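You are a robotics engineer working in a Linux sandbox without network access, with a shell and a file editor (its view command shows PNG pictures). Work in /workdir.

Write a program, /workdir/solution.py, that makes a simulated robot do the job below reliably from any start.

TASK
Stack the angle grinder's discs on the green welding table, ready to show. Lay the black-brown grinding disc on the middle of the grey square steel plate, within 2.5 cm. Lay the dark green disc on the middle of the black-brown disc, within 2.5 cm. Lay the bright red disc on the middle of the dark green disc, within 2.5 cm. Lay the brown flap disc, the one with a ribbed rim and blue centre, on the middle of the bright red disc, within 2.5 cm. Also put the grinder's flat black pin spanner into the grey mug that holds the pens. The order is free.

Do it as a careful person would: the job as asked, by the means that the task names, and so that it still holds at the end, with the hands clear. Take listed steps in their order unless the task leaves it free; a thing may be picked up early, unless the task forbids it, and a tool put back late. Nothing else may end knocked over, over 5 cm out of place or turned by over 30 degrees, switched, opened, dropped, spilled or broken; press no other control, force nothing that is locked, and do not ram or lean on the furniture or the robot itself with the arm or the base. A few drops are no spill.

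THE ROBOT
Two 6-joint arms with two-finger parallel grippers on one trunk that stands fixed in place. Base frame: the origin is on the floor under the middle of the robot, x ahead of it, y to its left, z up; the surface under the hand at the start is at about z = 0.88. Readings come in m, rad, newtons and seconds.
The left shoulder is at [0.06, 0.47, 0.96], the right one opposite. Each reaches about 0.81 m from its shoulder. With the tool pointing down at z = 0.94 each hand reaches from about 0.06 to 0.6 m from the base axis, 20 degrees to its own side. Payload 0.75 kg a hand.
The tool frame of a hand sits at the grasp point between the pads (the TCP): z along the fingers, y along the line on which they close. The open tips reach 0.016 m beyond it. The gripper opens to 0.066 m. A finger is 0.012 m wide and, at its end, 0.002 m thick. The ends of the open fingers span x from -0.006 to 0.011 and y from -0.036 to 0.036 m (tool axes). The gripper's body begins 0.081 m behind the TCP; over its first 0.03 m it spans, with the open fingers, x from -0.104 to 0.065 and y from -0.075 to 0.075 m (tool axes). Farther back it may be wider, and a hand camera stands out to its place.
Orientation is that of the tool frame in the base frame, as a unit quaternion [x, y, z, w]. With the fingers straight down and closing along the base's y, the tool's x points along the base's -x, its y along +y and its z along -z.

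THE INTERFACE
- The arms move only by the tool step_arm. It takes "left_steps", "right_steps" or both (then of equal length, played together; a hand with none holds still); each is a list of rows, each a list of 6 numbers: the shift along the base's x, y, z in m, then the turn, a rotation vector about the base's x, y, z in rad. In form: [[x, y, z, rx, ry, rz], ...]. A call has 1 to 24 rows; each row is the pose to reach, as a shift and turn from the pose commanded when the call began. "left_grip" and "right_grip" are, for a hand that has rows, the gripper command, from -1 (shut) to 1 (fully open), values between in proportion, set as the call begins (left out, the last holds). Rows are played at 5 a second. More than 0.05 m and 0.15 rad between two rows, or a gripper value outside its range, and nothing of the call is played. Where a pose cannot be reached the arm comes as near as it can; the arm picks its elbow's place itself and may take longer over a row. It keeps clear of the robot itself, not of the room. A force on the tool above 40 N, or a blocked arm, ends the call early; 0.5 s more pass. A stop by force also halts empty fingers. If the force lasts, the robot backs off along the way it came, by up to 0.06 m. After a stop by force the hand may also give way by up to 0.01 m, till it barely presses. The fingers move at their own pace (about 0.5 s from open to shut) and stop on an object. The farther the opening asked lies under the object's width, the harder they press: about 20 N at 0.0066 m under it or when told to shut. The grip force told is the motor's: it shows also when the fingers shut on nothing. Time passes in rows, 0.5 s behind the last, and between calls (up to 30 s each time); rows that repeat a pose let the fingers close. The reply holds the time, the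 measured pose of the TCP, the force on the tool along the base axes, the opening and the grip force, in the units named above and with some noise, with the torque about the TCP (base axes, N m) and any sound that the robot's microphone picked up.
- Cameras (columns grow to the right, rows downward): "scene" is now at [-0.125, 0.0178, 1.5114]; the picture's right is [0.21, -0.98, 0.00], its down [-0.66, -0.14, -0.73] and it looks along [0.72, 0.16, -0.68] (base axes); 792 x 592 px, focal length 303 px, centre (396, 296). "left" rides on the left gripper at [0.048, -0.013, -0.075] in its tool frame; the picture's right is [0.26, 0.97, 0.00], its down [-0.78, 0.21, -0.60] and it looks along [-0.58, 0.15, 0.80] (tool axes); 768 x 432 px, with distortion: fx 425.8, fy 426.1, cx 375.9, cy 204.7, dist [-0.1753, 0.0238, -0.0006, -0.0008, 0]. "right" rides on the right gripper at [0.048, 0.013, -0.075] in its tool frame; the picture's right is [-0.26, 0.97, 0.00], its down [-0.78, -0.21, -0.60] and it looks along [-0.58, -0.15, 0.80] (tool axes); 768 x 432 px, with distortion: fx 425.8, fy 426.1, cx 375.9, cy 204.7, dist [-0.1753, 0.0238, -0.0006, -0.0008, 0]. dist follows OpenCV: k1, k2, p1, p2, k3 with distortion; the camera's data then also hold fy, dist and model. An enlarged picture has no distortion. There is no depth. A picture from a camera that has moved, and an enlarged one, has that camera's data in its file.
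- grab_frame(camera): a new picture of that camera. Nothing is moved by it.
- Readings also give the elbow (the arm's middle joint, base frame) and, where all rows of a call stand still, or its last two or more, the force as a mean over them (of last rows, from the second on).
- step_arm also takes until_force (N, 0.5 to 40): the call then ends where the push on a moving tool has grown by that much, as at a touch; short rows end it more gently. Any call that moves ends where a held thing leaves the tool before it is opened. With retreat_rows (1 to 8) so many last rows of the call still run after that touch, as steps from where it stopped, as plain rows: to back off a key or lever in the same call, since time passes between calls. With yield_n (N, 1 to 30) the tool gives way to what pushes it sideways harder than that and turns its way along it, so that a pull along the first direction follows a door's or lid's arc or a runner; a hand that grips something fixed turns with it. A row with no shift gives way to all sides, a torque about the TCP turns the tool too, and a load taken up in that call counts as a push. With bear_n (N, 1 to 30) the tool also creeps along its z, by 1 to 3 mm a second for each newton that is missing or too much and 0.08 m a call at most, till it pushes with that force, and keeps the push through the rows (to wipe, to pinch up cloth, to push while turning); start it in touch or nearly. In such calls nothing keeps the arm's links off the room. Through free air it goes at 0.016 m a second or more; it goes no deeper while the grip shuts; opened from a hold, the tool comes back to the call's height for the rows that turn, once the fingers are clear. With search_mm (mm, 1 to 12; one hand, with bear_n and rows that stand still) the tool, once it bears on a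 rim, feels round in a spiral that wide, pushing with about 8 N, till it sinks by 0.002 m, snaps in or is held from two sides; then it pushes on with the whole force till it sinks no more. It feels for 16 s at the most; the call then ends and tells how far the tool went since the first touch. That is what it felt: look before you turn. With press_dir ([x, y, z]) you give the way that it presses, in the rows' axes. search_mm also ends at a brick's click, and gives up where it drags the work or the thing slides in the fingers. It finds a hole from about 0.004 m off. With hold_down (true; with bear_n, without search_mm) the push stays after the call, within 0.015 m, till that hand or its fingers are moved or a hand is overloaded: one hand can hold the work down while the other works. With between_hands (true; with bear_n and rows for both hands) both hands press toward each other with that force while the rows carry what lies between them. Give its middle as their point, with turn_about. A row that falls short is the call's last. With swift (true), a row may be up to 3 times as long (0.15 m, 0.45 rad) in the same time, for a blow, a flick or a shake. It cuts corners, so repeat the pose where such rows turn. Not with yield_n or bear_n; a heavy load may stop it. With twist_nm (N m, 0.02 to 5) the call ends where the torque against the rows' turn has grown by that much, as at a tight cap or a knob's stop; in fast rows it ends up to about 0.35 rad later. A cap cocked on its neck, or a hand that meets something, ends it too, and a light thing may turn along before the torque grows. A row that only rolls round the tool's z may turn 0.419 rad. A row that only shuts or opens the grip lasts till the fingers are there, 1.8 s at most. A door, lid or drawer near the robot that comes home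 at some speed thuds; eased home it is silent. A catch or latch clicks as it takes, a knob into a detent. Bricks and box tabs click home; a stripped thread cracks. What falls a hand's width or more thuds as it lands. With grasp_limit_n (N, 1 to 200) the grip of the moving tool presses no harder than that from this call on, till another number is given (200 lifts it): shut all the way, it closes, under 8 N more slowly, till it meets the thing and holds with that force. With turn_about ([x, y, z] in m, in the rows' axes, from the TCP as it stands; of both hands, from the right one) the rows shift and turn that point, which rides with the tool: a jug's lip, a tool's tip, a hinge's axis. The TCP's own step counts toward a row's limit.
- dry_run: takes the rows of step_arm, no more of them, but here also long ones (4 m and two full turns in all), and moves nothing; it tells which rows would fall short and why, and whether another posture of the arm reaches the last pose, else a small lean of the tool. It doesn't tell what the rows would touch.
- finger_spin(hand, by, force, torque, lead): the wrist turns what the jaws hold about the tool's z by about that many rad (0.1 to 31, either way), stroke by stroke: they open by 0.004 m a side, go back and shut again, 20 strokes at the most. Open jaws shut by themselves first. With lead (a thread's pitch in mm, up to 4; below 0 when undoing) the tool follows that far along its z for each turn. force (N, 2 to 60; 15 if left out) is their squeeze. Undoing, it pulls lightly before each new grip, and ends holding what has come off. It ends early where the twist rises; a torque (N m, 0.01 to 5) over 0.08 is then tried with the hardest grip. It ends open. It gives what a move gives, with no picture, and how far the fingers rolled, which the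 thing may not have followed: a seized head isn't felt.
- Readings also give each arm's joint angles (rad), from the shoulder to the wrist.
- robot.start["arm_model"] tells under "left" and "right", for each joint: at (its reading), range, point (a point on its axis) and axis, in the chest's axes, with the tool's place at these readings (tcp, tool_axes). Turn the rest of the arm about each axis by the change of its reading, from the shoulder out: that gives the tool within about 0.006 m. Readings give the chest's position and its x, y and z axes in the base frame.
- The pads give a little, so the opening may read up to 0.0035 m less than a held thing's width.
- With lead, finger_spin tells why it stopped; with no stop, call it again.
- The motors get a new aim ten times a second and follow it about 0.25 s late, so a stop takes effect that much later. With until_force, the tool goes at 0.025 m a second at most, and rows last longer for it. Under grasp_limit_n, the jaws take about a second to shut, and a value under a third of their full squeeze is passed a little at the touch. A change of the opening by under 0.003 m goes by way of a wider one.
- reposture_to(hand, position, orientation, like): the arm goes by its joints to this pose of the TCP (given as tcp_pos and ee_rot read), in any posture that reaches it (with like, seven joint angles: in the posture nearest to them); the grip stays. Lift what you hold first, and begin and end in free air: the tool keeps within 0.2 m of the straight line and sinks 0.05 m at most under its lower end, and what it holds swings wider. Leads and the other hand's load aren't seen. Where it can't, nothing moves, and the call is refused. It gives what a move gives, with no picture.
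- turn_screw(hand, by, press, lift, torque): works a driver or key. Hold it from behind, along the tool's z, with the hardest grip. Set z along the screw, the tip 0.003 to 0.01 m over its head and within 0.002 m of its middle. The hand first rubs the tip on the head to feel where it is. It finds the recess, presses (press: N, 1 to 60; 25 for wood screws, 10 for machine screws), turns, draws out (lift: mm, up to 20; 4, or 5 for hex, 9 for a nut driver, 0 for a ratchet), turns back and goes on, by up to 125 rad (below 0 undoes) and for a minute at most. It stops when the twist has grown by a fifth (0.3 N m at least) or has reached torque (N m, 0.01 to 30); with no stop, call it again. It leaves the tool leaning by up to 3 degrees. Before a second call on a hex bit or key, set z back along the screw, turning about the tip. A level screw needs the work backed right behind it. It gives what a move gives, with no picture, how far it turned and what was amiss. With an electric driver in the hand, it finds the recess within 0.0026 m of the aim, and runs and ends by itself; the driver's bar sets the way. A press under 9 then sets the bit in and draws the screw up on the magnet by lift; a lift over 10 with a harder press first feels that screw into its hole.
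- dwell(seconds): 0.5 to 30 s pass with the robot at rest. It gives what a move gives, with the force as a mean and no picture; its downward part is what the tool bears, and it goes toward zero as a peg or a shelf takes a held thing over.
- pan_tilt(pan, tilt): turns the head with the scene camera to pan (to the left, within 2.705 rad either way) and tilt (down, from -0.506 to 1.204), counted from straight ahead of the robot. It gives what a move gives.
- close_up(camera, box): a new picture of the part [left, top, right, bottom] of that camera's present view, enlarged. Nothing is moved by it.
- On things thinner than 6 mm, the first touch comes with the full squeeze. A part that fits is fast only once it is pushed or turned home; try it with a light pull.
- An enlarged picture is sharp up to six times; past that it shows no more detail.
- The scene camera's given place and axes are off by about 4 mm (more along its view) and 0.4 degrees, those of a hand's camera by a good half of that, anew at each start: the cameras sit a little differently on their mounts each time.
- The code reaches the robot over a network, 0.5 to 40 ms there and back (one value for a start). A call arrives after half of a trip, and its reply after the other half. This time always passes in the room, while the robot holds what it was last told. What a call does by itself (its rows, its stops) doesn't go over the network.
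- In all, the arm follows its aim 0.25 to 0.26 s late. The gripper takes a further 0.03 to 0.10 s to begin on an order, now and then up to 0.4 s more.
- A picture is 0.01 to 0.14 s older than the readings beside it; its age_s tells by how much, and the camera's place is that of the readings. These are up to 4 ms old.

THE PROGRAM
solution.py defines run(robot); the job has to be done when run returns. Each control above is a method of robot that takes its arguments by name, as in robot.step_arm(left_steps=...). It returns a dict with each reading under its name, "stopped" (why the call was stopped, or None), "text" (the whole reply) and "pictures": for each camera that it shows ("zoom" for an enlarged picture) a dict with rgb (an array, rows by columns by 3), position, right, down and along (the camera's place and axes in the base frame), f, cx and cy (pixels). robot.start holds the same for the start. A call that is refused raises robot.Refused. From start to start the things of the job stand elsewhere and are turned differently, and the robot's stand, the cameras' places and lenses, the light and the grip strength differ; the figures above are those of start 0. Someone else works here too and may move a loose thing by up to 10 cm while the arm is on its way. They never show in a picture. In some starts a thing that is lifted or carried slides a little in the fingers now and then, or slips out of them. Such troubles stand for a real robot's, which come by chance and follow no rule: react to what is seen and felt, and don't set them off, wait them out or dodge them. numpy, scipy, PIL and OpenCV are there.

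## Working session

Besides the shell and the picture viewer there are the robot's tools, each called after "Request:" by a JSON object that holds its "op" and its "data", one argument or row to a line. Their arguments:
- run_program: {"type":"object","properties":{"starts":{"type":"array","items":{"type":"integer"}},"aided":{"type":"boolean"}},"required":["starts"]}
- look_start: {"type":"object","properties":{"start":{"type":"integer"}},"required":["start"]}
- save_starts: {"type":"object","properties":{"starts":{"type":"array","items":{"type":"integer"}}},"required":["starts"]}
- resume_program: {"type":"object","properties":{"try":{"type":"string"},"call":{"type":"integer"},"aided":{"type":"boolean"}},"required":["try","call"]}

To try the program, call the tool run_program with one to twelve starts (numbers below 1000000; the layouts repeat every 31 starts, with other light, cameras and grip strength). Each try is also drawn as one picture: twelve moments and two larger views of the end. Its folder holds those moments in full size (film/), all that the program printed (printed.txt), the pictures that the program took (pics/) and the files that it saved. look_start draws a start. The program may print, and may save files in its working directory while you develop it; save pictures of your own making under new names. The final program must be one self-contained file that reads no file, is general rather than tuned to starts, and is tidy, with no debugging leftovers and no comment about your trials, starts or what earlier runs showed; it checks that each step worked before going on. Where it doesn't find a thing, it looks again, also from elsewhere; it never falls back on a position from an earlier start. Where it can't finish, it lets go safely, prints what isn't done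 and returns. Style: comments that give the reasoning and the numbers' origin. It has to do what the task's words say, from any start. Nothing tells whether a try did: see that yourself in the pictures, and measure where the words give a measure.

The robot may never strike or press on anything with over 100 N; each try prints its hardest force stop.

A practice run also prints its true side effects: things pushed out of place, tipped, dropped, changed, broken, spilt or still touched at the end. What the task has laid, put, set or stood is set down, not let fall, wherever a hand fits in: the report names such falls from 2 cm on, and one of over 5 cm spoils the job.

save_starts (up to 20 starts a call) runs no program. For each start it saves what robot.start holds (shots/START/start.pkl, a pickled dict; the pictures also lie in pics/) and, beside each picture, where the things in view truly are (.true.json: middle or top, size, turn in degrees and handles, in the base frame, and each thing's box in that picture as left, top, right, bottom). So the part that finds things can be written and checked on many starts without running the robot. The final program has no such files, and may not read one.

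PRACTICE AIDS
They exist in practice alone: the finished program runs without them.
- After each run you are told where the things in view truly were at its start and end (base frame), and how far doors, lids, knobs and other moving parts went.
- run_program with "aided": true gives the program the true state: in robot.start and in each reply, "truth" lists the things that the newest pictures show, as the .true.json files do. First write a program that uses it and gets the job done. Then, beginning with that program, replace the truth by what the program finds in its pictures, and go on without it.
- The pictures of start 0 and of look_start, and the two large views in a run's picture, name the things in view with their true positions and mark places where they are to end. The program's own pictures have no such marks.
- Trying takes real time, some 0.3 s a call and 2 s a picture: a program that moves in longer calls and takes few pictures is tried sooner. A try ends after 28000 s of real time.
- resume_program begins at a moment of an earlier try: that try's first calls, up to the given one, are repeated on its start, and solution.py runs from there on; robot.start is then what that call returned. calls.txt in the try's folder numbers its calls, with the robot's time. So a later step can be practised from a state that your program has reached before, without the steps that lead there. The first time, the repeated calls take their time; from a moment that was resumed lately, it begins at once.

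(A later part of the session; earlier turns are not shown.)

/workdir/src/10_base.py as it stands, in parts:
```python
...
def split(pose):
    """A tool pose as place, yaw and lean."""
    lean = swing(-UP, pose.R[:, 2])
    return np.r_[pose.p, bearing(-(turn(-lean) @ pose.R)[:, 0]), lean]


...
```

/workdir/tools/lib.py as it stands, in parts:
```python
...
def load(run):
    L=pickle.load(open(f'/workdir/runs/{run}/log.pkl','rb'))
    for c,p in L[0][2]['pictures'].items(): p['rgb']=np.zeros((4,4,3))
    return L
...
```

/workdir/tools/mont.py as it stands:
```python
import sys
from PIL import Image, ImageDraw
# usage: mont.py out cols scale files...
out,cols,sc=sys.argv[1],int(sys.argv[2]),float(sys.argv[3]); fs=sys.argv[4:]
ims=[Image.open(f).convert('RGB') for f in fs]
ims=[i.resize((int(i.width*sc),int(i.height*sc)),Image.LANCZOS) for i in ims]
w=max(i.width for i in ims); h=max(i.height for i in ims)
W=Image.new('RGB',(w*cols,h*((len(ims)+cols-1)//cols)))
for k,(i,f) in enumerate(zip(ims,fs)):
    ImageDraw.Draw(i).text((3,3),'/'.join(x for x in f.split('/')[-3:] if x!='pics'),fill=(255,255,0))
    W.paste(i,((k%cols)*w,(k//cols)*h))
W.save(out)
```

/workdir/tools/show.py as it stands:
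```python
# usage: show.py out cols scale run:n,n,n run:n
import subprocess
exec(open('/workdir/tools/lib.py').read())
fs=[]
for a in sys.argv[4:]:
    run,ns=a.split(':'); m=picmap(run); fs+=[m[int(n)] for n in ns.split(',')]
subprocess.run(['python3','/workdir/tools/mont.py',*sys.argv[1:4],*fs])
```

```bash
cd /workdir && cat src/10_base.py src/30_arm.py
```

```text
from collections import Counter, namedtuple
from dataclasses import dataclass
from itertools import product

import cv2
import numpy as np
from scipy.optimize import least_squares
from scipy.spatial.transform import Rotation

TABLE_Z = 0.88
UP = np.array([0.0, 0.0, 1.0])
FINGERS_DOWN = np.diag([-1.0, 1.0, -1.0])


# ---------------------------------------------------------------- geometry

def unit(v):
    v = np.asarray(v, float)
    return v / np.linalg.norm(v, axis=-1, keepdims=True)


def turn(vector):
    return Rotation.from_rotvec(vector).as_matrix()


def turn_vector(matrix):
    return Rotation.from_matrix(matrix).as_rotvec()


def swing(a, b):
    """Rotation vector of the shortest turn from direction a to direction b."""
    axis = np.cross(a, b)
    size = np.linalg.norm(axis)
    return axis / max(size, 1e-12) * np.arctan2(size, np.dot(a, b))


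def wrap(angle):
    return (angle + np.pi) % (2 * np.pi) - np.pi


def heading(angle):
    """Level unit vector(s) at this angle from the x axis."""
    angle = np.asarray(angle, float)
    return np.stack([np.cos(angle), np.sin(angle), 0 * angle], axis=-1)


def bearing(v):
    return np.arctan2(v[1], v[0])


def apart(a, b):
    """Distance seen from above."""
    return float(np.hypot(a[0] - b[0], a[1] - b[1]))


def cheapest(options):
    """Of tuples that begin with a cost, the one with the least."""
    return min(options, key=lambda option: option[0])


class Pose:
    """A place p and axes R (as columns). Calling it maps points out of its frame."""

    def __init__(self, p, R=None):
        self.p = np.array(p, float)
        self.R = np.eye(3) if R is None else np.array(R, float)

    def __call__(self, points):
        return np.asarray(points, float) @ self.R.T + self.p

    def __mul__(self, other):
        return Pose(self(other.p), self.R @ other.R)

    def inverse(self):
        return Pose(-self.p @ self.R, self.R.T)

    def shifted(self, by):
        return Pose(self.p + by, self.R)


def tilt_of(pose):
    """The rotation vector by which a pose is off level."""
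    return swing(UP, pose.R[:, 2])


def level(pose):
    return Pose(pose.p, turn(-tilt_of(pose)) @ pose.R)


def is_level(pose):
    return np.linalg.norm(tilt_of(pose)) < 0.05     # the cameras find flat things up to 0.03 rad off


def tool_axes(yaw, lean=(0, 0, 0)):
    """Fingers down, turned by yaw about the vertical, then leaned by a rotation vector."""
    return turn(lean) @ turn(UP * yaw) @ FINGERS_DOWN


def split(pose):
    """A tool pose as place, yaw and lean."""
    lean = swing(-UP, pose.R[:, 2])
    return np.r_[pose.p, bearing(-(turn(-lean) @ pose.R)[:, 0]), lean]


def blend(a, b, share):
    """The tool pose part of the way from a to b."""
    return Pose(a.p + share * (b.p - a.p), turn(share * turn_vector(b.R @ a.R.T)) @ a.R)


def leaning(point, place, yaw, lean):
    """The tool pose that has one of its points at a place, the fingers leaning toward yaw."""
    R = tool_axes(yaw, heading(yaw - np.pi / 2) * lean)
    return Pose(place - R @ point, R)


class View:
    """A picture with its camera."""

    def __init__(self, picture):
        self.rgb = np.asarray(picture["rgb"], np.float32)
        axes = np.column_stack([picture["right"], picture["down"], picture["along"]])
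        self.pose = Pose(picture["position"], Rotation.from_matrix(axes).as_matrix())
        self.focal = np.array([picture["f"], picture.get("fy", picture["f"])], float)
        self.centre = np.array([picture["cx"], picture["cy"]], float)
        self.dist = np.array(picture.get("dist", np.zeros(5)), float)
        self.free = np.ones(self.rgb.shape[:2], np.float32)  # 0 where the robot hides the room

    def project(self, points):
        c = self.pose.inverse()(points)
        depth = np.maximum(c[..., 2], 1e-3)
        x, y = c[..., 0] / depth, c[..., 1] / depth
        k1, k2, p1, p2, k3 = self.dist
        r2 = x * x + y * y
        gain = 1 + r2 * (k1 + r2 * (k2 + r2 * k3))
        bent = np.stack([x * gain + 2 * p1 * x * y + p2 * (r2 + 2 * x * x),
                         y * gain + 2 * p2 * x * y + p1 * (r2 + 2 * y * y)], axis=-1)
        return np.clip(bent * self.focal + self.centre, -1e4, 1e4)

    def sample(self, image, points):
        """An image's values at a two-dimensional array of points in space; 0 outside it."""
        return cv2.remap(image, self.project(points).astype(np.float32), None, cv2.INTER_LINEAR)

    def shows(self, points):
        return self.sample(self.free, points) > 0.99

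    def hide(self, corners):
        """Marks the part of the picture behind a convex body as not showing the room."""
        outline = np.vstack([np.linspace(a, b, 12) for a in corners for b in corners])
        hull = cv2.convexHull(self.project(outline).astype(np.int32))
        cv2.fillConvexPoly(self.free, hull, 0)
        cv2.polylines(self.free, [hull], True, 0, 7)

    def at_height(self, pose, z):
        """A pose slid along the line of sight to a height."""
        ray = pose.p - self.pose.p
        return pose.shifted(ray * (z - pose.p[2]) / ray[2])


# ---------------------------------------------------------------- the arms

# The hand in the tool frame, as fitted to its outline in the pictures. Finger points are those of
# the +y finger, with y counted from its tip. The outline runs down the front edge, across the tip
# and up the back edge.
TOE = np.array([0.0087, 0.0, 0.016])    # the corner of the tips that is lowest when the hand leans
HEEL = np.array([-0.0016, 0.0, 0.016])  # the other corner, which then points ahead
FINGER_OUTLINE = np.array([[0.0125, 0.015, -0.009], TOE, HEEL, [-0.0161, 0.004, -0.024]])
FINGER_BODY = np.array([TOE, HEEL, [0.017, 0.033, -0.039], [-0.031, 0.008, -0.064], [-0.01, 0.05, -0.07],
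                        [0.025, 0.04, -0.06], [0.025, 0.005, -0.04]])
# Balls (x, y, z, radius) round a finger, and round the bracket, camera, rail and wrist.
FINGER_BALLS = np.array([[0.0035, 0.002, 0.011, 0.006], [0.0, 0.007, -0.008, 0.013], [-0.004, 0.016, -0.035, 0.023]])
HAND_BALLS = np.array([[-0.085, 0, -0.09, 0.038], [0.052, 0, -0.085, 0.02], [-0.015, 0.075, -0.1, 0.035],
                       [-0.015, -0.075, -0.1, 0.035], [-0.01, 0, -0.1, 0.04], [0, 0, -0.15, 0.04],
                       [0, 0, -0.2, 0.045]])
WRIST = np.array([0.0, 0.0, -0.2])
MAX_OPENING = 0.066
# Measured: a moving joint stops FRICTION short of its command (rad); at the shoulder this grows
# with the arm's weight (per N m), and the weight also pulls shoulder and elbow down by SAG.
FRICTION = np.array([0.0025, 0.006, 0.0065, 0.002, 0.004, 0.003])
FRICTION_PER_NM = np.array([0, 0.0013, 0, 0, 0, 0])
SAG_PER_NM = np.array([0, 0.0024, 0.0014, 0, 0, 0])
JOINTS = [0, 1, 3, 4, 5, 6]             # the third of the seven joints told never moves


class Trouble(Exception):
    """A step did not work out; the caller may look again and retry."""


def fingers(points, opening):
    """Points or balls of one finger, for each of the two at this opening."""
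    one = np.array(points)
    one[:, 1] += opening / 2
    other = one.copy()
    other[:, 1] *= -1
    return one, other


def clearance(pose, opening, posts, load=()):
    """The least gap between a hand (and the balls round its load) and upright posts."""
    balls = np.vstack([HAND_BALLS, *fingers(FINGER_BALLS, opening), *load])
    offset = pose(balls[:, :3])[:, None] - posts[:, :3]
    beside = np.maximum(np.hypot(offset[..., 0], offset[..., 1]) - posts[:, 3], 0)
    return np.min(np.hypot(beside, np.maximum(offset[..., 2], 0)) - balls[:, 3:], initial=1.0)


def play(commands, opening=None):
    """Plays equally long lists of commanded poses, one list for each arm that moves."""
    robot = next(iter(commands)).robot
    # A row may be 0.05 m and 0.15 rad long, so longer ones are split.
    legs = {arm: list(zip([arm.command] + poses, poses)) for arm, poses in commands.items()}
    parts = np.max([[max(np.linalg.norm(b.p - a.p) / 0.049, np.linalg.norm(turn_vector(b.R @ a.R.T)) / 0.145)
                     for a, b in pairs] for pairs in legs.values()], axis=0).astype(int) + 1
    commands = {arm: [blend(a, b, (i + 1) / count) for (a, b), count in zip(pairs, parts) for i in range(count)]
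                for arm, pairs in legs.items()}
    for first in range(0, max(map(len, commands.values())), 24):
        order = {}
        for arm, poses in commands.items():
            order[arm.side + "_steps"] = [np.r_[c.p - arm.command.p, turn_vector(c.R @ arm.command.R.T)].tolist()
                                          for c in poses[first:first + 24]]
            if opening is not None:
                order[arm.side + "_grip"] = float(np.clip(2 * opening / MAX_OPENING - 1, -1, 1))
        reply = robot.step_arm(**order)
        for arm, poses in commands.items():
            arm.note(reply)
            arm.command = poses[first:first + 24][-1]
            if reply["stopped"]:    # the robot now takes the measured pose for the commanded one
                arm.command, arm.aim, arm.push = arm.chain(arm.q)[0], arm.q, np.zeros(6)
        if reply["stopped"]:
            raise Trouble("a move was stopped: " + reply["stopped"])


def move_together(goals, rows):
    """Moves several hands in step, on from their last aims, so that a press between them lasts."""
    play({arm: arm.commands(arm.plan(goal, q=arm.aim, rows=rows), arm.aim) for arm, goal in goals.items()})


class Arm:
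    def __init__(self, robot, side):
        self.robot, self.side = robot, side
        start = robot.start
        model = start["arm_model"][side]
        chest = Pose(start["chest position"])
        self.zero = np.array(model["at"])[JOINTS]
        self.limits = np.array(model["range"])[JOINTS]
        self.points = chest(np.array(model["point"])[JOINTS])
        self.axes = unit(np.array(model["axis"])[JOINTS])
        self.home = Pose(chest(model["tcp"]), Rotation.from_matrix(np.array(model["tool_axes"]).T).as_matrix())
        self.shoulder = self.points[1]
        # Here the hand hides none of the table from the scene camera.
        self.parked = Pose([0.28, 0.53 * np.sign(self.shoulder[1]), 1.12], FINGERS_DOWN)
        self.mount_shifts, self.paints = [], []
        self.mount = self.told_mount = self.home.inverse() * develop(start["pictures"][side], self.paints).pose
        self.errors = np.zeros(12)      # see true_tool and true_camera
        self.sightings = []
        self.trim = np.zeros(6)         # shift and turn added to commands, learnt from where moves end
        self.push = np.zeros(6)         # the way each joint is being pushed through its friction
        self.command = Pose(self.command_for(self.zero).p, FINGERS_DOWN)
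        self.q = self.aim = self.zero
        self.note(start)

    def chain(self, q):
        """The tool's pose at these joint angles, and each joint's axis and a point on it."""
        link, axes, points = Pose(np.zeros(3)), [], []
        for axis, point, angle in zip(self.axes, self.points, q - self.zero):
            axes.append(link.R @ axis)
            points.append(link(point))
            R = cv2.Rodrigues(axis * angle)[0]
            link = link * Pose(point - R @ point, R)
        return link * self.home, np.array(axes), np.array(points)

    def solve(self, goal, q, damping=1e-3, rounds=15):
        """Joint angles near q for a tool pose, and how far they miss it (m, 1 rad = 0.2 m)."""
        weight = np.array([1, 1, 1, 0.2, 0.2, 0.2])
        for _ in range(rounds):
            tool, axes, points = self.chain(q)
            miss = np.r_[goal.p - tool.p, turn_vector(goal.R @ tool.R.T)] * weight
            if np.linalg.norm(miss) < 2e-5:
                break
            J = np.vstack([np.cross(axes, tool.p - points).T, axes.T]) * weight[:, None]
            step = np.linalg.solve(J.T @ J + damping ** 2 * np.eye(6), J.T @ miss)
            q = q + step * min(1, 0.5 / abs(step).max())
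        return q, np.linalg.norm(miss)

    def note(self, reply):
        told = Pose(reply[self.side + "_tcp_pos"], Rotation.from_quat(reply[self.side + "_ee_rot"]).as_matrix())
        self.q = self.solve(told, np.array(reply[self.side + "_joint angles"])[JOINTS], 0.05, 2)[0]
        self.opening = reply[self.side + "_width"]
        self.force = np.array(reply[self.side + "_contact_force"])

    def true_tool(self, q, errors):
        """The readings are off by a fixed angle in each joint and a shift of the whole arm."""
        return self.chain(q + errors[:6])[0].shifted(errors[6:9])

    def true_camera(self, q, errors):
        return self.true_tool(q, errors) * Pose(self.mount.p, turn(errors[9:]) @ self.mount.R)

    @property
    def tool(self):
        return self.true_tool(self.q, self.errors)

    def calibrate(self, seen, known, turned):
        """Refits the errors to one more thing: as the hand sees it, and where it is."""
        self.sightings.append((self.q, seen, known, turned))
        # The errors' usual sizes, after the robot's description: degrees in the wrist, less elsewhere.
        spread = np.array([0.02, 0.015, 0.02, 0.05, 0.04, 0.05] + [0.008] * 3 + [0.005] * 3)

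        def costs(x):
            misses = []
            for q, seen, known, turned in self.sightings:
                pose = self.true_camera(q, x * spread) * seen
                misses += [[turned * turn_vector(pose.R @ known.R.T)[2] / 0.015],
                           (pose.p - known.p) / [0.002, 0.002, 0.001], (pose.R - known.R)[:2, 2] / 0.007]
            m = np.concatenate(misses)
            # Outliers count little, but the last tilt counts in full: the hand is about to act on it.
            return np.r_[np.sign(m) * 2 * np.sqrt(np.log1p(m * m / 4)), misses[-1], x]

        self.errors = least_squares(costs, self.errors / spread, method="lm", ftol=1e-3).x * spread

    def reach(self, pose):
        return np.linalg.norm(pose(WRIST) - self.shoulder)

    def friction(self, pose):
        """The force on the tool that friction alone shows: measured, 125 N for each metre of reach beyond 0.34."""
        return 125 * (self.reach(pose) - 0.34)

    def strain(self, pose):
        """How awkward a pose is for the arm, stretched or folded; 0 if not at all."""
        reach = self.reach(pose)
        # From a reach of about 0.58 m on, friction can trip the 40 N stop.
        if reach > 0.572 or apart(pose(WRIST), self.shoulder) < 0.1:
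            return np.inf
        return max((reach - 0.5) / 0.036, (0.27 - reach) / 0.035, 0) ** 2

    def cost(self, pose, opening, posts):
        """The strain of a pose, with more for a twisted wrist and for gaps under 12 mm to the posts."""
        twist = wrap(bearing(-pose.R[:, 0]) - bearing(pose(WRIST) - self.shoulder))
        strain = self.strain(pose) if abs(twist) < 2.5 else np.inf
        gap = clearance(pose, opening, posts) if strain < np.inf else 0
        return strain + (twist / 1.5) ** 2 + (max(0.012 - gap, 0) / 0.005) ** 2 if gap > -0.003 else np.inf

    def plan(self, goal, pace=0.03, q=None, rows=None):
        """Joint waypoints of a straight move, from where the arm is or from q; pace is in m a row."""
        first = self.q if q is None else q
        begin = split(self.true_tool(first, self.errors))
        change = split(goal) - begin
        short = wrap(change[3])
        for yaw in (short, short - 2 * np.pi * np.sign(short)):     # the wrist may have to go the long way
            change[3] = yaw
            count = rows or int(max(np.linalg.norm(change[:3]) / pace, np.linalg.norm(change[3:]) / 0.115)) + 1
            path, q = [], first
            for s in np.linspace(begin, begin + change, count + 1)[1:]:
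                q, miss = self.solve(Pose(s[:3] - self.errors[6:9], tool_axes(s[3], s[4:])), q + self.errors[:6])
                q = q - self.errors[:6]
                if miss > 0.002 or np.any(q < self.limits[:, 0]) or np.any(q > self.limits[:, 1]):
                    break
                path.append(q)
            else:
                return path
        raise Trouble("the %s hand cannot reach there" % self.side)

    def command_for(self, q):
        """The pose to command so that the soft joints end at q."""
        tool, axes, points = self.chain(q)
        torque = np.zeros(6)
        for kg, place, n in ((0.8, points[2], 2), (0.55, points[4], 3), (0.9, tool([0, 0, -0.11]), 6)):
            torque[:n] -= 9.81 * kg * np.cross(axes[:n], place - points[:n])[:, 2]
        pose = self.chain(q - SAG_PER_NM * torque + self.push * (FRICTION + FRICTION_PER_NM * abs(torque)))[0]
        return Pose(pose.p + self.trim[:3], turn(self.trim[3:]) @ pose.R)

    def commands(self, path, before):
        """Poses to command along joint waypoints, each joint beyond its aim by its friction."""
        commands = []
        for q in path:
            moving = abs(q - before) > 0.0012
            self.push = np.where(moving, np.sign(q - before), self.push * 0.7)
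            before = np.where(moving, q, before)
            commands.append(self.command_for(q))
        self.aim = path[-1]
        return commands + commands[-1:]

    def move(self, *goals, pace=0.03, within=None, opening=None, free=True):
        """Goes through the goals in turn. A free move ends out of touch, so its miss trims the next."""
        for _ in range(3):
            path = [self.q]
            for goal in goals:
                path += self.plan(goal, pace, path[-1])
            play({self: self.commands(path[1:], self.q)}, opening)
            goals, miss = [goal], np.r_[goal.p - self.tool.p, turn_vector(goal.R @ self.tool.R.T)]
            if free:
                self.trim += 0.6 * np.clip(miss, -0.02, 0.02) * min(1, 0.006 / np.linalg.norm(miss[:3]))
            if within is None or np.linalg.norm(miss[:3]) < within:
                return

    def lower(self, goal, beyond):
        """Sinks to the goal, and up to so far beyond, till it bears; gives its height over the goal then.

        Friction alone shows as up to 9 N, and holds a stretched arm up to 7 mm behind its aim. So the
        hand bears when it is well past these, or has stood still for two steps.
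        """
        height, aim, stalls = self.tool.p[2] - goal.p[2], 0.001, 0
        while height > -beyond:
            self.move(goal.shifted(UP * aim), pace=0.004, free=False)
            height, before = self.tool.p[2] - goal.p[2], height
            dbg("   lower", round(aim * 1e3, 1), round(height * 1e3, 1), self.force)  # DEV
            stalls = stalls + 1 if before - height < 0.0005 else 0
            if stalls == 2 or height - aim > 0.01 or self.force[2] > 15:
                break
            aim -= 0.002
        self.move(goal.shifted(UP * (height - 0.0003)), free=False)     # ease off
        return height

    def grip(self, opening):
        play({self: [self.command] * 3}, opening)

    def withdraw(self, by=0.06):
        """Lifts the fingers out of a bore, then draws them back along their length."""
        raised = self.tool.shifted(UP * 0.014)
        self.move(raised, pace=0.005, free=False)
        self.move(raised.shifted(-by * raised.R[:, 2]), pace=0.02)

    def look(self):
        """The hand camera's view; the fingers hide part of it."""
        view = develop(self.robot.grab_frame(camera=self.side)["pictures"][self.side], self.paints)
        self.q = self.solve(view.pose * self.told_mount.inverse(), self.q, 0.05, 2)[0]
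        if len(self.mount_shifts) < 5 and self.opening > 0.064:
            self.find_mount(view)
        view.pose = self.mount
        for corners in fingers(FINGER_BODY, self.opening):
            view.hide(corners)
        view.pose = self.true_camera(self.q, self.errors)
        REC.mark("look", side=self.side, pose=(view.pose.p, view.pose.R), mount=(self.mount.p, self.mount.R), free=np.packbits(view.free > 0.5))  # DEV
        return view

    def find_mount(self, view):
        """Finds where the camera sits on the hand from the dark outline of the fingers."""
        image = np.log(cv2.GaussianBlur(view.rgb, (0, 0), 1).max(axis=2) + 10)
        points, along = [], []
        for sign, corners in zip((1, -1), fingers(FINGER_OUTLINE, self.opening)):
            for a, b in zip(corners, corners[1:]):
                points.append(np.linspace(a, b, 16)[2:-2])
                along.append(np.tile(unit(b - a) * sign, (12, 1)))
        points, along = np.vstack(points), np.vstack(along)

        def pixels(shift, p=points):
            view.pose = self.told_mount.shifted(shift)
            return view.project(p)

        shift = np.zeros(3)
        outward = unit(pixels(shift, points + 1e-4 * along) - pixels(shift))[:, ::-1] * [-1, 1]
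        for reach in (36, 20, 10, 5):
            steps = np.arange(-reach, reach, 0.25)
            lines = pixels(shift)[:, None] + steps[:, None] * outward[:, None]
            values = cv2.remap(image, lines.astype(np.float32), None, cv2.INTER_LINEAR)
            rise = values[:, 8:] - values[:, :-8]
            edge = lines[np.arange(len(lines)), rise.argmax(axis=1) + 4]
            seen = rise.max(axis=1) > 0.12
            if seen.sum() < 20:
                return
            fit = least_squares(lambda s: np.sum((pixels(s) - edge) * outward, axis=1)[seen], shift,
                                loss="cauchy", f_scale=reach / 8, x_scale=1e-3)
            shift = fit.x
        dbg("   mount", self.side, (shift * 1e3).round(1), np.sum(abs(fit.fun) < 1.5))  # DEV
        if np.sum(abs(fit.fun) < 1.5) > 0.6 * len(points):
            self.mount_shifts.append(shift)
            self.mount = self.told_mount.shifted(np.median(self.mount_shifts, axis=0))
```

```bash
cd /workdir && cat src/40_table.py tools/lib.py; cat dev/exp_stress.py; ls runs/034_start74 runs/034_start74/film
```

```text
# ---------------------------------------------------------------- what lies where

THINGS = STACK + [SPANNER, MUG]
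# The part of the table that the hands reach: its middle, and half its depth and width.
WORK_MIDDLE, WORK_HALF = np.array([0.43, 0.0, TABLE_Z]), np.array([0.27, 0.62])


def top_of(pile):
    return TABLE_Z + sum(thing.height for thing in pile)


def on_table(thing, place):
    return place[2] < top_of([thing]) + 0.004


class Table:
    """The things' places, kept up with the scene camera."""

    def __init__(self, robot):
        self.robot = robot
        self.places = {}        # of all things, as last seen
        self.seen = set()       # those that the last survey showed
        self.covered = set()    # those that lie under the next one of the stack
        self.handled = []       # those moved so far; of two that overlap, the later lies on top
        self.marks = Counter()  # the best mark that each thing has had
        self.front = None       # x of the table's front edge
        self.bare = None        # the cells of the work area that show bare table
        self.paints = []
        self.face(0.0, 0.85)

    def face(self, pan, tilt):
        self.robot.pan_tilt(pan=pan, tilt=tilt)
        self.scene = View(self.robot.grab_frame(camera="scene")["pictures"]["scene"])

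    def close_up(self, middle, half, height):
        """An enlarged scene picture of a box that stands on a level rectangle."""
        pixels = self.scene.project(middle + np.array([[*(half * c), z] for c in CORNERS for z in (0, height)]))
        box = np.clip(np.r_[pixels.min(axis=0), pixels.max(axis=0)], 0, np.tile(self.scene.rgb.shape[1::-1], 2))
        reply = self.robot.close_up(camera="scene", box=box.astype(int).tolist())
        return develop(reply["pictures"]["zoom"], self.paints)

    def zoom_on(self, thing, place, tilt):
        """A thing's pose from a close-up of the place where it should be, or None."""
        view = self.close_up(place.p - UP * thing.height, np.array([0.1, 0.1]), thing.height + 0.03)
        return locate(view, thing, place, tilt=tilt, least=0.2)[0]

    def plausible(self, thing, pose, mark):
        """Tells a thing from what looks like it, which matters most once the thing itself is hidden."""
        # Dark cables get marks of up to 0.3 as the spanner, and the shadow under the table's edge more.
        if mark < (0.45 if thing is SPANNER else 0.12) or pose.p[0] < self.front + 0.005:
            return False
        # Far from where it was, a thing has to look as much like itself as before.
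        return (mark > 0.7 * self.marks[thing] or [thing] == self.handled[-1:]
                or apart(pose.p, self.places[thing].p) < 0.13)

    def survey(self, things):
        """Looks for these things in each half of the work area."""
        half = WORK_HALF * [1, 0.55]
        cells = grid(*WORK_HALF) + WORK_MIDDLE
        middles = [WORK_MIDDLE + [0, side * (WORK_HALF - half)[1], 0] for side in (-1, 1)]
        views = [self.close_up(middle + [0.02, 0, 0], half, 0.02) for middle in middles]
        self.bare = np.any([likeness(view.sample(view.colour, cells), "table") > 0.3 for view in views], axis=0)
        self.front = cells[np.argmax(self.bare.mean(axis=1) > 0.3), 0, 0]
        found, marks = {}, Counter()
        for (middle, view), thing in product(zip(middles, views), things):
            pose, mark = locate(view, thing, Pose(middle + UP * thing.height), half, 0.01, 0.01)
            if mark > marks[thing] and self.plausible(thing, pose, mark):
                found[thing], marks[thing] = level(pose), mark
        dbg("survey", round(self.front, 3), {t.name[:5]: round(m, 2) for t, m in marks.items()})  # DEV
        self.marks |= marks
        self.update(found)

    def update(self, found):
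        """Takes in what was found, and works out where the things are that the stack hides."""
        known = dict(self.places)
        self.seen, covered = set(found), set()
        for thing, pose in found.items():
            # One camera tells a thing's direction far better than its distance, so it is put at
            # the height of the table, or of the pile that it hides.
            pile = []
            for under in STACK[:STACK.index(thing)][::-1] if thing in STACK else []:
                if under in found or under not in known:
                    break
                pile.append(under)
            pose = self.scene.at_height(pose, top_of([thing] + pile))
            off = apart(pose.p, known[pile[0]].p) if pile else np.inf
            if pile and pile[0] not in self.covered and off > 0.09:
                pose, pile = self.scene.at_height(pose, top_of([thing])), []
            if thing in self.handled and thing in STACK and off > 0.04:
                pose = self.resting(thing, pose)
            self.places[thing] = pose
            if pile:
                self.look_under(thing, pile)
                covered.update(pile)
        self.covered = covered
        dbg_places(self)  # DEV

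    def resting(self, disc, place):
        """The pose of a disc that may have come to lean on something, with its lower edge on the table."""
        pose = self.zoom_on(disc, place, 0.14)
        dbg("   resting", disc.name, pose and (pose.p, np.degrees(tilt_of(pose))))  # DEV
        if pose is None or is_level(pose):
            return place
        return self.scene.at_height(pose, top_of([disc]) + disc.radius * np.hypot(*pose.R[:2, 2]))

    def look_under(self, top, pile):
        """Finds each layer by what sticks out. If nothing does, it can't be far from the layer on it."""
        covers = [(top, self.places[top])]
        view = self.close_up(np.r_[self.places[top].p[:2], TABLE_Z], np.array([0.15, 0.15]), 0.02)
        for i, thing in enumerate(pile):
            beneath = np.r_[covers[-1][1].p[:2], top_of(pile[i:])]
            pose = locate_under(view, thing, beneath[2], covers)
            dbg("   under", thing.name, view.q, pose and pose.p)  # DEV
            if pose is None:
                pose = self.places[thing]
                pose = pose if apart(pose.p, beneath) < 0.02 else Pose(beneath, pose.R)
            self.places[thing] = pose
            covers.append((thing, pose))

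    def posts(self, things=THINGS, without=()):
        """Upright cylinders round the things: x, y, z of the top and radius, one a row."""
        return np.reshape([[*self.places[thing](post[:3]), post[3]] for thing in things
                           if thing in self.places and thing not in without for post in thing.posts], (-1, 4))

    def beside(self, thing, place):
        """The posts that stand in the way of fingers at a thing's underside, leaving out what it lies on."""
        posts = self.posts(without=[thing])
        gaps = np.linalg.norm(posts[:, :2] - place[:2], axis=1) - posts[:, 3] - thing.posts[0][3]
        return posts[(posts[:, 2] > place[2] - thing.height + 0.002) & ((gaps > -0.01) | (posts[:, 2] > top_of(STACK)))]

    def highest(self, thing, way):
        """The top of the highest flat thing that this one passes over along these points."""
        posts = self.posts(without=(thing, MUG))
        gaps = np.linalg.norm(np.array(way)[:, None, :2] - posts[:, :2], axis=-1).min(axis=0) - posts[:, 3]
        return posts[gaps < thing.radius + 0.03, 2].max(initial=TABLE_Z)

    def room(self, thing):
        """A function that tells how far bare table extends round points, were this thing taken away."""
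        cells = grid(*WORK_HALF) + WORK_MIDDLE
        bare = self.bare.copy()
        for *centre, radius in self.posts([thing]):
            behind = self.scene.at_height(Pose(centre), TABLE_Z).p
            for middle in (centre, behind):
                bare |= np.linalg.norm((cells - middle)[..., :2], axis=-1) < radius + 0.01
        bare = cv2.morphologyEx(bare.astype(np.uint8), cv2.MORPH_CLOSE, np.ones((7, 7)))    # rust spots
        bare |= np.roll(bare, -12, axis=0) & (cells[..., 0] < self.front + 0.01)    # a disc may jut out by 2 cm
        for *centre, radius in self.posts(without=[thing]):
            bare[np.linalg.norm((cells - centre)[..., :2], axis=-1) < radius] = 0
        room = CELL * cv2.distanceTransform(np.pad(bare, 1), cv2.DIST_L2, 5)

        def at(points):
            index = np.clip(np.round((points - cells[0, 0])[..., :2] / CELL) + 1, 0, np.array(room.shape) - 1)
            return room[tuple(np.moveaxis(index.astype(int), -1, 0))]

        return at

    def free_spots(self, thing, near):
        """Places where a thing could lie clear of all else, the nearest first."""
        spots = grid(*WORK_HALF)[::10, ::10].reshape(-1, 3) + WORK_MIDDLE + UP * thing.height
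        spots = spots[self.room(thing)(spots) > thing.radius + 0.006]
        return sorted(spots, key=lambda spot: apart(spot, near))
import sys,pickle,glob,json,os
exec(''.join(open(f).read() for f in sorted(glob.glob('/workdir/src/*.py'))))
np.set_printoptions(suppress=True,precision=4,linewidth=170,legacy='1.25')
class Fake:
    def __init__(s,st): s.start=st
def load(run):
    L=pickle.load(open(f'/workdir/runs/{run}/log.pkl','rb'))
    for c,p in L[0][2]['pictures'].items(): p['rgb']=np.zeros((4,4,3))
    return L
def pic(run,n,cam=None):
    f=glob.glob(f'/workdir/runs/{run}/pics/{n:03d}_{cam or "*"}.png')[0]
    p=json.load(open(f[:-4]+'.json')); p['rgb']=cv2.imread(f)[...,::-1]; return p
def save(f,im): cv2.imwrite(f,np.clip(im,0,255).astype(np.uint8)[...,::-1] if im.ndim==3 else np.clip(im,0,255).astype(np.uint8))
def picmap(run):
    """call number -> picture file"""
    L=load(run); fs=[f for f in sorted(glob.glob(f'/workdir/runs/{run}/pics/*.png'),key=lambda f:int(os.path.basename(f).split('_')[0])) if not os.path.basename(f).startswith('000')]
    ns=[k['n'] for n,k,r in L if n in('grab_frame','close_up')]
    return dict(zip(ns,fs))
def look(run,n,L=None):
    L=L or load(run); f=picmap(run)[n]
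    p=[list(r['pictures'].values())[0] for nm,k,r in L if k.get('n')==n and nm in('grab_frame','close_up')][0]
    p=dict(p,rgb=cv2.imread(f)[...,::-1]); paints=[]; cam=f.split('_')[-1]
    for m,g in list((m,g) for m,g in picmap(run).items() if m<n and g.endswith(cam))[:5]: develop(dict(p,rgb=cv2.imread(g)[...,::-1]),paints)
    v=develop(p,paints)
    for nm,k,r in L:
        if nm=='mark:look' and k['n']==n:
            v.pose=Pose(*k['pose']); v.mount=Pose(*k['mount']); v.free=np.unpackbits(k['free']).reshape(v.free.shape).astype(np.float32)
    return v
RNG=None; DONE=set()
def once(key,p):
    global RNG
    if RNG is None: RNG=np.random.default_rng(int(abs(REC.start['left_tcp_pos'][0])*1e4+abs(REC.start['pictures']['scene']['f'])*1e3))
    if key in DONE: return False
    DONE.add(key); return RNG.random()<p
def fake_move(T,t):
    if t is MUG: new=T.places[t].p+heading(RNG.random()*6.3)*RNG.uniform(.01,.1)
    else:
        sp=[s for s in T.free_spots(t,T.places[t].p) if .015<apart(s,T.places[t].p)<.1]
        if not sp: return
        new=sp[RNG.integers(len(sp))]
    dbg('FAKE move',t.name,((new-T.places[t].p)*1e3).round()); T.places[t]=Pose(new,T.places[t].R)
_stack=Job.stack
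def stack(self,disc):
    if disc is BLACK and once('plate',.5): fake_move(self.table,PLATE)
    elif once(('mv',disc),.2): fake_move(self.table,disc)
    _stack(self,disc)
Job.stack=stack
_ps=Job.put_spanner
def ps(self):
    if once('mug',.3): fake_move(self.table,MUG)
    elif once('mvsp',.3): fake_move(self.table,SPANNER)
    _ps(self)
Job.put_spanner=ps
_move=Arm.move
def move(self,*goals,**k):
    disc=k.get('pace')==0.025 and once(('drop',len([d for d in DONE if d[0]=='drop'])%4),.4) if k.get('pace')==0.025 else False
    sp=abs(self.opening-.039)<.0012 and not k and once(('sp',int(self.tool.p[2]>1.0)),.4)
    if disc or sp:
        f=RNG.uniform(.2,1); d=apart(self.tool.p,goals[-1].p)
        if disc: f=1-min(d,RNG.uniform(.02,.13))/d
        path=self.plan(goals[-1],.02); path=path[:max(1,int(len(path)*f))]
        play({self:self.commands(path,self.q)}); dbg('FAKE drop',round(f,2),self.tool.p); self.grip(self.opening+.008); self.grip(0); raise Trouble('fake drop')
    _move(self,*goals,**k)
Arm.move=move
_go=Squeeze.go
def go(self,stance,stride):
    if stride==0.04 and once('flap',.5):
        d=apart(self.stance,stance); f=1-min(d,RNG.uniform(.02,.12))/d
        _go(self,self.stance+f*(stance-self.stance),stride); self.depth=-.003; self.step(self.stance,2); dbg('FAKE flap drop',self.stance[:3]); raise Trouble('fake drop')
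    _go(self,stance,stride)
Squeeze.go=go
runs/034_start74:
calls.txt
dbg.txt
film
film.png
log.pkl
pics
printed.txt
solution.py

runs/034_start74/film:
00_0s.png
01_21s.png
02_57s.png
03_87s.png
04_113s.png
05_142s.png
06_189s.png
07_239s.png
08_296s.png
09_372s.png
10_488s.png
11_581s.png
```

```bash
cd /workdir && python3 - <<'E'
exec(open('tools/lib.py').read())
L=load('034_start74')
for nm,k,r in L:
    if 326<=k.get('n',0)<=339 and nm=='step_arm':
        print(k['n'], len(k.get('right_steps',[])), np.array(r['right_tcp_pos']), np.array(r['right_ee_rot']), r['right_contact_force'], r['right_width'], np.array(r['right_elbow']))
E
python3 tools/show.py /tmp/m.png 2 0.8 034_start74:325,329,339
```

```text
328 24 [ 0.6166 -0.1595  1.0896] [ 0.854  0.271  0.411 -0.17 ] [-18.5, -10.1, -4.8] 0.066 [ 0.224  -0.3908  1.2061]
330 24 [ 0.2825 -0.528   1.1232] [0.028 0.999 0.027 0.019] [11.3, -1.9, 6.4] 0.066 [-0.0051 -0.4491  1.258 ]
331 15 [ 0.4932 -0.2329  0.9634] [-0.206  0.876  0.141  0.414] [-10.0, -4.0, 3.2] 0.0139 [ 0.1379 -0.4301  1.2529]
332 7 [ 0.5368 -0.2038  0.9194] [-0.201  0.879  0.136  0.411] [-11.0, -5.9, 5.8] 0.0139 [ 0.1929 -0.398   1.2258]
333 22 [ 0.5321 -0.2015  0.9078] [-0.199  0.88   0.136  0.409] [10.9, 5.4, -4.1] 0.0139 [ 0.196  -0.395   1.2231]
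334 8 [ 0.5446 -0.2042  0.906 ] [-0.196  0.876  0.134  0.42 ] [12.2, 7.5, -8.0] 0.0139 [ 0.2038 -0.3929  1.219 ]
335 3 [ 0.5435 -0.2036  0.9065] [-0.199  0.876  0.134  0.418] [8.8, 5.4, -6.6] 0.0247 [ 0.203  -0.3929  1.219 ]
336 7 [ 0.6791 -0.2223  0.9367] [-0.165  0.74   0.185  0.626] [-15.7, -5.0, 4.7] 0.0247 [ 0.284 -0.394  1.154]
337 13 [ 0.6375 -0.2501  0.9492] [-0.165  0.752  0.179  0.612] [15.8, 4.2, -8.7] 0.0247 [ 0.2541 -0.4099  1.189 ]
338 17 [ 0.4173 -0.5516  1.117 ] [0.029 0.968 0.017 0.249] [0.0, 0.5, -9.3] 0.066 [ 0.0371 -0.4621  1.2652]
```

View /tmp/m.png

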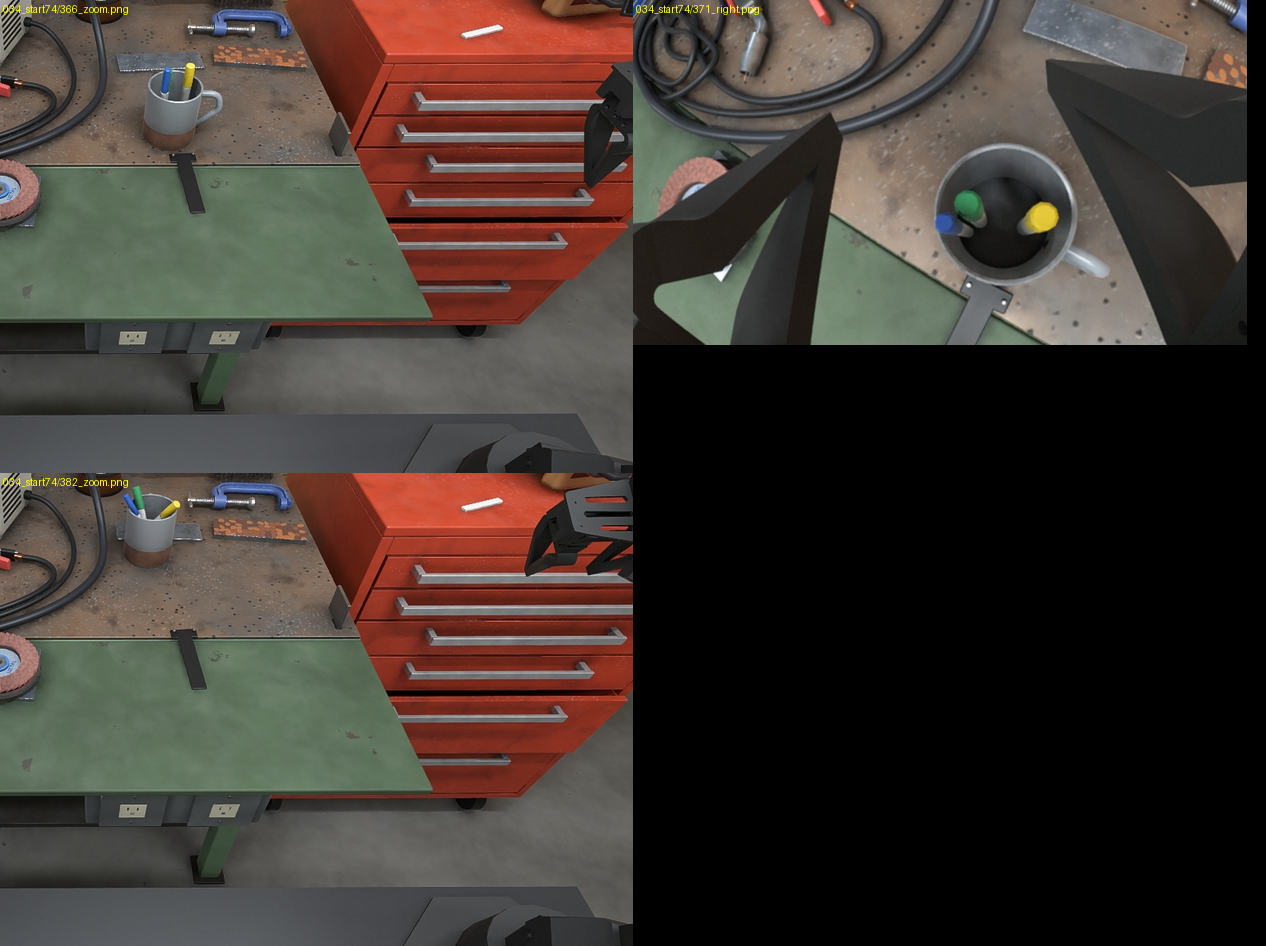

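```bash
cd /workdir && python3 - <<'E'
exec(open('tools/lib.py').read())
L=load('034_start74')
for nm,k,r in L:
    if k.get('n',0) in (332,333,334) and nm=='step_arm':
        print(k['n'], r['stopped'], r['time_s']); print(r['text'][:700]); print(np.array(k['right_steps'])[[0,-1]])
E
cat dev/log.py dev/common.py | head -90
```

```text
332 None 505.2
time_s: 505.2
left_tcp_pos: [0.2847, 0.5293, 1.127]
left_ee_rot: [-0.017, 1.0, 0.013, 0.008]
left_contact_force: [0.3, -0.2, 0.4]
left_wrist_torque: [-0.03, 0.01, -0.08]
left_width: 0.066
left_gripper_force: 0.1
left_joint angles: [-0.239, -0.407, 0.0, 1.751, -0.023, 1.777, -0.209]
left_elbow: [-0.0021, 0.4551, 1.259]
right_tcp_pos: [0.5368, -0.2038, 0.9194]
right_ee_rot: [-0.201, 0.879, 0.136, 0.411]
right_contact_force: [-11.0, -5.9, 5.8]
right_wrist_torque: [0.0, 0.27, 0.29]
right_width: 0.0139
right_gripper_force: 0.1
right_joint angles: [0.496, 0.323, 0.0, 1.897, 0.979, 0.047, -0.916]
right_elbow: [0.1929, -0.398, 1.2258]
right joints allow a turn about the tool's z of: [4.712, -2.269]

[[ 0.0084  0.0043 -0.0075 -0.0011 -0.0011  0.0015]
 [ 0.0458  0.028  -0.0436 -0.0023 -0.0001 -0.0103]]
333 None 506.8
time_s: 506.8
left_tcp_pos: [0.2846, 0.5293, 1.127]
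left_ee_rot: [-0.017, 1.0, 0.013, 0.008]
left_contact_force: [0.6, 0.8, 0.2]
left_wrist_torque: [0.01, -0.01, -0.06]
left_width: 0.066
left_gripper_force: 0.1
left_joint angles: [-0.239, -0.408, 0.0, 1.751, -0.023, 1.777, -0.209]
left_elbow: [-0.0021, 0.4551, 1.259]
right_tcp_pos: [0.5321, -0.2015, 0.9078]
right_ee_rot: [-0.199, 0.88, 0.136, 0.409]
right_contact_force: [10.9, 5.4, -4.1]
right_wrist_torque: [0.16, 0.02, 0.23]
right_width: 0.0139
right_gripper_force: 0.1
right_joint angles: [0.506, 0.337, 0.0, 1.918, 1.663, 0.028, -1.588]
right_elbow: [0.196, -0.395, 1.2231]
right hand out of reach, approached as far as the arm can: row 5 (ro
[[-0.0033 -0.0023 -0.0123 -0.0073  0.0127 -0.0015]
 [-0.1395  0.0225 -0.0109 -0.2089  0.4153  0.0205]]
334 None 509.4
time_s: 509.4
left_tcp_pos: [0.2846, 0.5293, 1.1271]
left_ee_rot: [-0.017, 1.0, 0.013, 0.008]
left_contact_force: [1.7, 1.0, 0.3]
left_wrist_torque: [0.03, -0.02, -0.02]
left_width: 0.066
left_gripper_force: 0.1
left_joint angles: [-0.239, -0.408, 0.0, 1.751, -0.023, 1.777, -0.208]
left_elbow: [-0.0021, 0.4551, 1.259]
right_tcp_pos: [0.5446, -0.2042, 0.906]
right_ee_rot: [-0.196, 0.876, 0.134, 0.42]
right_contact_force: [12.2, 7.5, -8.0]
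right_wrist_torque: [0.26, -0.16, 0.19]
right_width: 0.0139
right_gripper_force: 0.0
right_joint angles: [0.49, 0.367, 0.0, 1.892, 2.349, 0.042, -2.285]
right_elbow: [0.2038, -0.3929, 1.219]
right hand out of reach, approached as far as the arm can: row 7 (r
[[ 0.0353 -0.0058  0.0029  0.0567 -0.1101 -0.0063]
 [ 0.0076 -0.0011  0.009   0.0006 -0.0009  0.0014]]

# ---- dev only
import pickle, traceback, time, glob, os
np.set_printoptions(suppress=True, precision=4, linewidth=170, legacy='1.25')
class Rec:
    def __init__(s, robot):
        s._r=robot; s.start=robot.start; s.Refused=robot.Refused; s.old={}
        if globals().get('REPLAY'):
            d='/workdir/runs/'+REPLAY[0]; L=pickle.load(open(d+'/log.pkl','rb')); s.start=L[0][2]
            for p in s.start['pictures'].values(): p['rgb']=np.zeros((4,4,3))
            fs=[f for f in sorted(glob.glob(d+'/pics/*.png'),key=lambda f:int(os.path.basename(f).split('_')[0])) if not os.path.basename(f).startswith('000')]
            for name,k,r in L[1:]:
                if name.startswith('mark') or k['n']>REPLAY[1]: continue
                if name in('grab_frame','close_up'): list(r['pictures'].values())[0]['rgb']=cv2.imread(fs.pop(0))[...,::-1]
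                s.old[k['n']]=(name,k,r)
        s.log=[('start',{},s.strip(s.start))]; s.truth={}; s.upd(s.start); s.n=0; s.last=s.start
    def strip(s,r):
        r=dict(r); r['pictures']={c:{k:v for k,v in p.items() if k!='rgb'} for c,p in r.get('pictures',{}).items()}; return r
    def upd(s,r):
        for t in r.get('truth') or []: s.truth[t['name']]=t
    def mark(s,tag,**k): s.log.append(('mark:'+tag,dict(k,n=s.n),{}))
    def __getattr__(s,name):
        f=getattr(s._r,name)
        def g(**k):
            if s.n+1 in s.old:
                nm,k0,r=s.old[s.n+1]; assert nm==name,(s.n+1,nm,name)
                for key in k:
                    if key.endswith('steps') and abs(np.array(k[key][-1])-k0[key][-1]).max()>2e-4: dbg('REPLAY differs',np.array(k[key][-1])-k0[key][-1])
            else: r=f(**k)
            s.n+=1; s.log.append((name,dict(k,n=s.n),s.strip(r))); s.upd(r)
            if 'time_s' in r: s.last=r
            return r
        return g
_run=run
def run(robot):
    global REC
    REC=Rec(robot)
    try: _run(REC)
    except Exception: print('CRASH', traceback.format_exc())
    finally: pickle.dump(REC.log,open('log.pkl','wb'))

def dbg(*a):
    print(f'[{REC.n}]',*a,file=open('dbg.txt','a'))
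TN={PLATE:'square steel plate',BLACK:'worn grinding disc',GREEN:'green grinding disc',RED:'red grinding disc',FLAP:'flap disc',SPANNER:'pin spanner',MUG:'pen mug'}
def dbg_places(T):
    dbg('  places',*[t.name[:4]+('' if t in T.seen else '*' if t in T.covered else '?')+'(%d,%d,%d)'%tuple((T.places[t].p-UP*TABLE_Z)*1e3+.5) for t in THINGS if t in T.places])
def dbg_sight(arm,t,v,p,known):
    dbg('  see',arm.side,t.name,v.q,*([] if p is None else [((p.p-known.p)*1e3).round(1),np.degrees(p.R[:2,2]).round(1)]))
def dbg_heights(self):
    """How far up the rim each finger touches, as its hand's camera sees it."""
    heights = []
    for arm in self.bias:
        view = arm.look()
        guess = arm.tool * self.job.cradles(self.stance)[arm].inverse() * Pose(self.stance[:3])
        pose, share = fit_edges(view, np.vstack(FLAP.core + FLAP.edges), guess, [0.01] * 3 + [0.05, 0.05, 1e-3],
                                [0.005, 0.003, 0.002, 0.001])
        heights += [round(share, 2), ((pose.inverse() * arm.tool)(np.vstack(fingers([HEEL], MAX_OPENING)))[:, 2] * 1e3 + 11).round(1)]
    dbg("   heels", *heights)  # DEV
```

```bash
cd /workdir && python3 - <<'E'
exec(open('tools/lib.py').read())
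import re,collections
C=collections.Counter(); ex={}
minq=[]
for d in sorted(glob.glob('runs/0[23]*_start*/log.pkl')):
    run=d.split('/')[1]
    if run<'024': continue
    L=load(run); m=9
    for nm,k,r in L:
        if nm=='step_arm':
            for s in('left','right'): 
                if r[s+'_joint angles'][5]<m: m=r[s+'_joint angles'][5]; mn=k['n']
            for line in r['text'].split('\n'):
                if line and not re.match(r'(time_s|left_|right_|right joints|left joints)',line):
                    key=re.sub(r'[-\d.]+','#',line)[:60]; C[key]+=1; ex.setdefault(key,[]).append((run,k['n'],line))
    minq.append((run[:3]+run[9:],m,mn))
for k,v in C.items():
    print(v,k)
    for e in ex[k][:4]: print('    ',e)
print(minq)
print(np.array(L[0][2]['arm_model']['right']['range']))
E
```

```text
8549 chest position: [#, #, #]
     ('024_start12', 7, 'chest position: [-0.0001, -0.0, 0.9601]')
     ('024_start12', 9, 'chest position: [-0.0001, -0.0, 0.9601]')
     ('024_start12', 11, 'chest position: [-0.0001, -0.0, 0.9601]')
     ('024_start12', 13, 'chest position: [-0.0001, -0.0, 0.9601]')
8549 chest axes: [[#, #, #], [#, #, #], [#, #, #]]
     ('024_start12', 7, 'chest axes: [[1.0, 0.0, 0.0], [0.0, 1.0, 0.0], [0.0, 0.0, 1.0]]')
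     ('024_start12', 9, 'chest axes: [[1.0, 0.0, 0.0], [0.0, 1.0, 0.0], [0.0, 0.0, 1.0]]')
     ('024_start12', 11, 'chest axes: [[1.0, 0.0, 0.0], [0.0, 1.0, 0.0], [0.0, 0.0, 1.0]]')
     ('024_start12', 13, 'chest axes: [[1.0, 0.0, 0.0], [0.0, 1.0, 0.0], [0.0, 0.0, 1.0]]')
8549 head pan, tilt: [#, #]
     ('024_start12', 7, 'head pan, tilt: [-0.002, 0.85]')
     ('024_start12', 9, 'head pan, tilt: [-0.002, 0.85]')
     ('024_start12', 11, 'head pan, tilt: [-0.002, 0.85]')
     ('024_start12', 13, 'head pan, tilt: [-0.002, 0.85]')
47 stops so far: #, the hardest at # N
     ('025_start11', 139, 'stops so far: 1, the hardest at 40 N')
     ('025_start11', 140, 'stops so far: 1, the hardest at 40 N')
     ('025_start11', 141, 'stops so far: 1, the hardest at 40 N')
     ('025_start11', 142, 'stops so far: 1, the hardest at 40 N')
1 stopped in row # (left hand): the force on the tool passed i
     ('025_start11', 139, 'stopped in row 4 (left hand): the force on the tool passed its limit at 40 N (the readings are from after the stop); the commanded pose is now the measured one')
5 stopped in row # (left hand): the held thing left the tool; 
     ('025_start3', 42, 'stopped in row 2 (left hand): the held thing left the tool; the commanded pose is now the measured one')
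     ('027_start45', 39, 'stopped in row 4 (left hand): the held thing left the tool; the commanded pose is now the measured one')
     ('033_start34', 39, 'stopped in row 9 (left hand): the held thing left the tool; the commanded pose is now the measured one')
     ('033_start49', 43, 'stopped in row 2 (left hand): the held thing left the tool; the commanded pose is now the measured one')
1 stopped in row # (right hand): the force on the tool passed 
     ('026_start18', 226, 'stopped in row 3 (right hand): the force on the tool passed its limit at 40 N (the readings are from after the stop); the commanded pose is now the measured one')
3 heard: thud
     ('027_start16', 204, 'heard: thud')
     ('034_start64', 225, 'heard: thud')
     ('034_start68', 434, 'heard: thud')
3 stopped in row # (right hand): the held thing left the tool;
     ('027_start16', 204, 'stopped in row 13 (right hand): the held thing left the tool; the commanded pose is now the measured one')
     ('027_start45', 66, 'stopped in row 2 (right hand): the held thing left the tool; the commanded pose is now the measured one')
     ('027_start45', 89, 'stopped in row 5 (right hand): the held thing left the tool; the commanded pose is now the measured one')
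9 right hand out of reach, approached as far as the arm can: r
     ('027_start31', 193, 'right hand out of reach, approached as far as the arm can: row 6 (row 6: joint 6 at its end (1 is at the shoulder); short by 0.004 m and 0.0 rad)')
     ('032_start31', 31, "right hand out of reach, approached as far as the arm can: row 8 (row 8: the arm can't take that pose from this posture; short by 0.009 m and 0.052 rad)")
     ('032_start31', 33, "right hand out of reach, approached as far as the arm can: row 1 (row 1: the arm can't take that pose from this posture; short by 0.031 m and 0.087 rad)")
     ('032_start31', 35, "right hand out of reach, approached as far as the arm can: row 1 (row 1: the arm can't take that pose from this posture; short by 0.034 m and 0.122 rad)")
[('02412', 0.562, 67), ('02511', 0.661, 32), ('02512', 0.407, 147), ('02514', 0.347, 288), ('0252', 0.311, 214), ('0253', 0.344, 244), ('0256', 0.382, 234), ('0260', 0.574, 29), ('02618', 0.707, 219), ('02619', 0.62, 40), ('02631', 0.536, 66), ('0264', 0.759, 39), ('0268', 0.546, 218), ('02710', 0.389, 233), ('02711', 0.351, 263), ('02713', 0.356, 196), ('02715', 0.36, 236), ('02716', 0.632, 129), ('02717', 0.387, 216), ('02719', 0.326, 237), ('02731', 0.628, 135), ('02743', 0.387, 109), ('02745', 0.312, 266), ('0275', 0.339, 190), ('0277', 0.351, 204), ('02816', 0.4, 76), ('02931', 0.67, 59), ('03031', 0.67, 45), ('03131', 0.091, 33), ('03231', 0.052, 52), ('03316', 0.408, 208), ('03332', 0.449, 205), ('03333', 0.295, 199), ('03334', 0.255, 202), ('03335', 0.305, 188), ('03337', 0.424, 228), ('03339', 0.318, 206), ('03340', 0.269, 181), ('03342', 0.302, 226), ('03343', 0.372, 218), ('03347', 0.398, 212), ('03349', 0.541, 233), ('03462', 0.435, 302), ('03464', 0.29, 264), ('03465', -0.115, 246), ('03468',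 0.318, 474), ('03472', 0.372, 269), ('03473', 0.332, 223), ('03474', 0.028, 333), ('03478', 0.435, 308)]
[[-3.0543  3.0543]
 [-1.8151  1.2217]
 [ 0.      0.    ]
 [ 0.0349  3.1067]
 [-3.0543  3.0543]
 [-1.8326  2.1991]
 [-3.0543  3.0543]]
```

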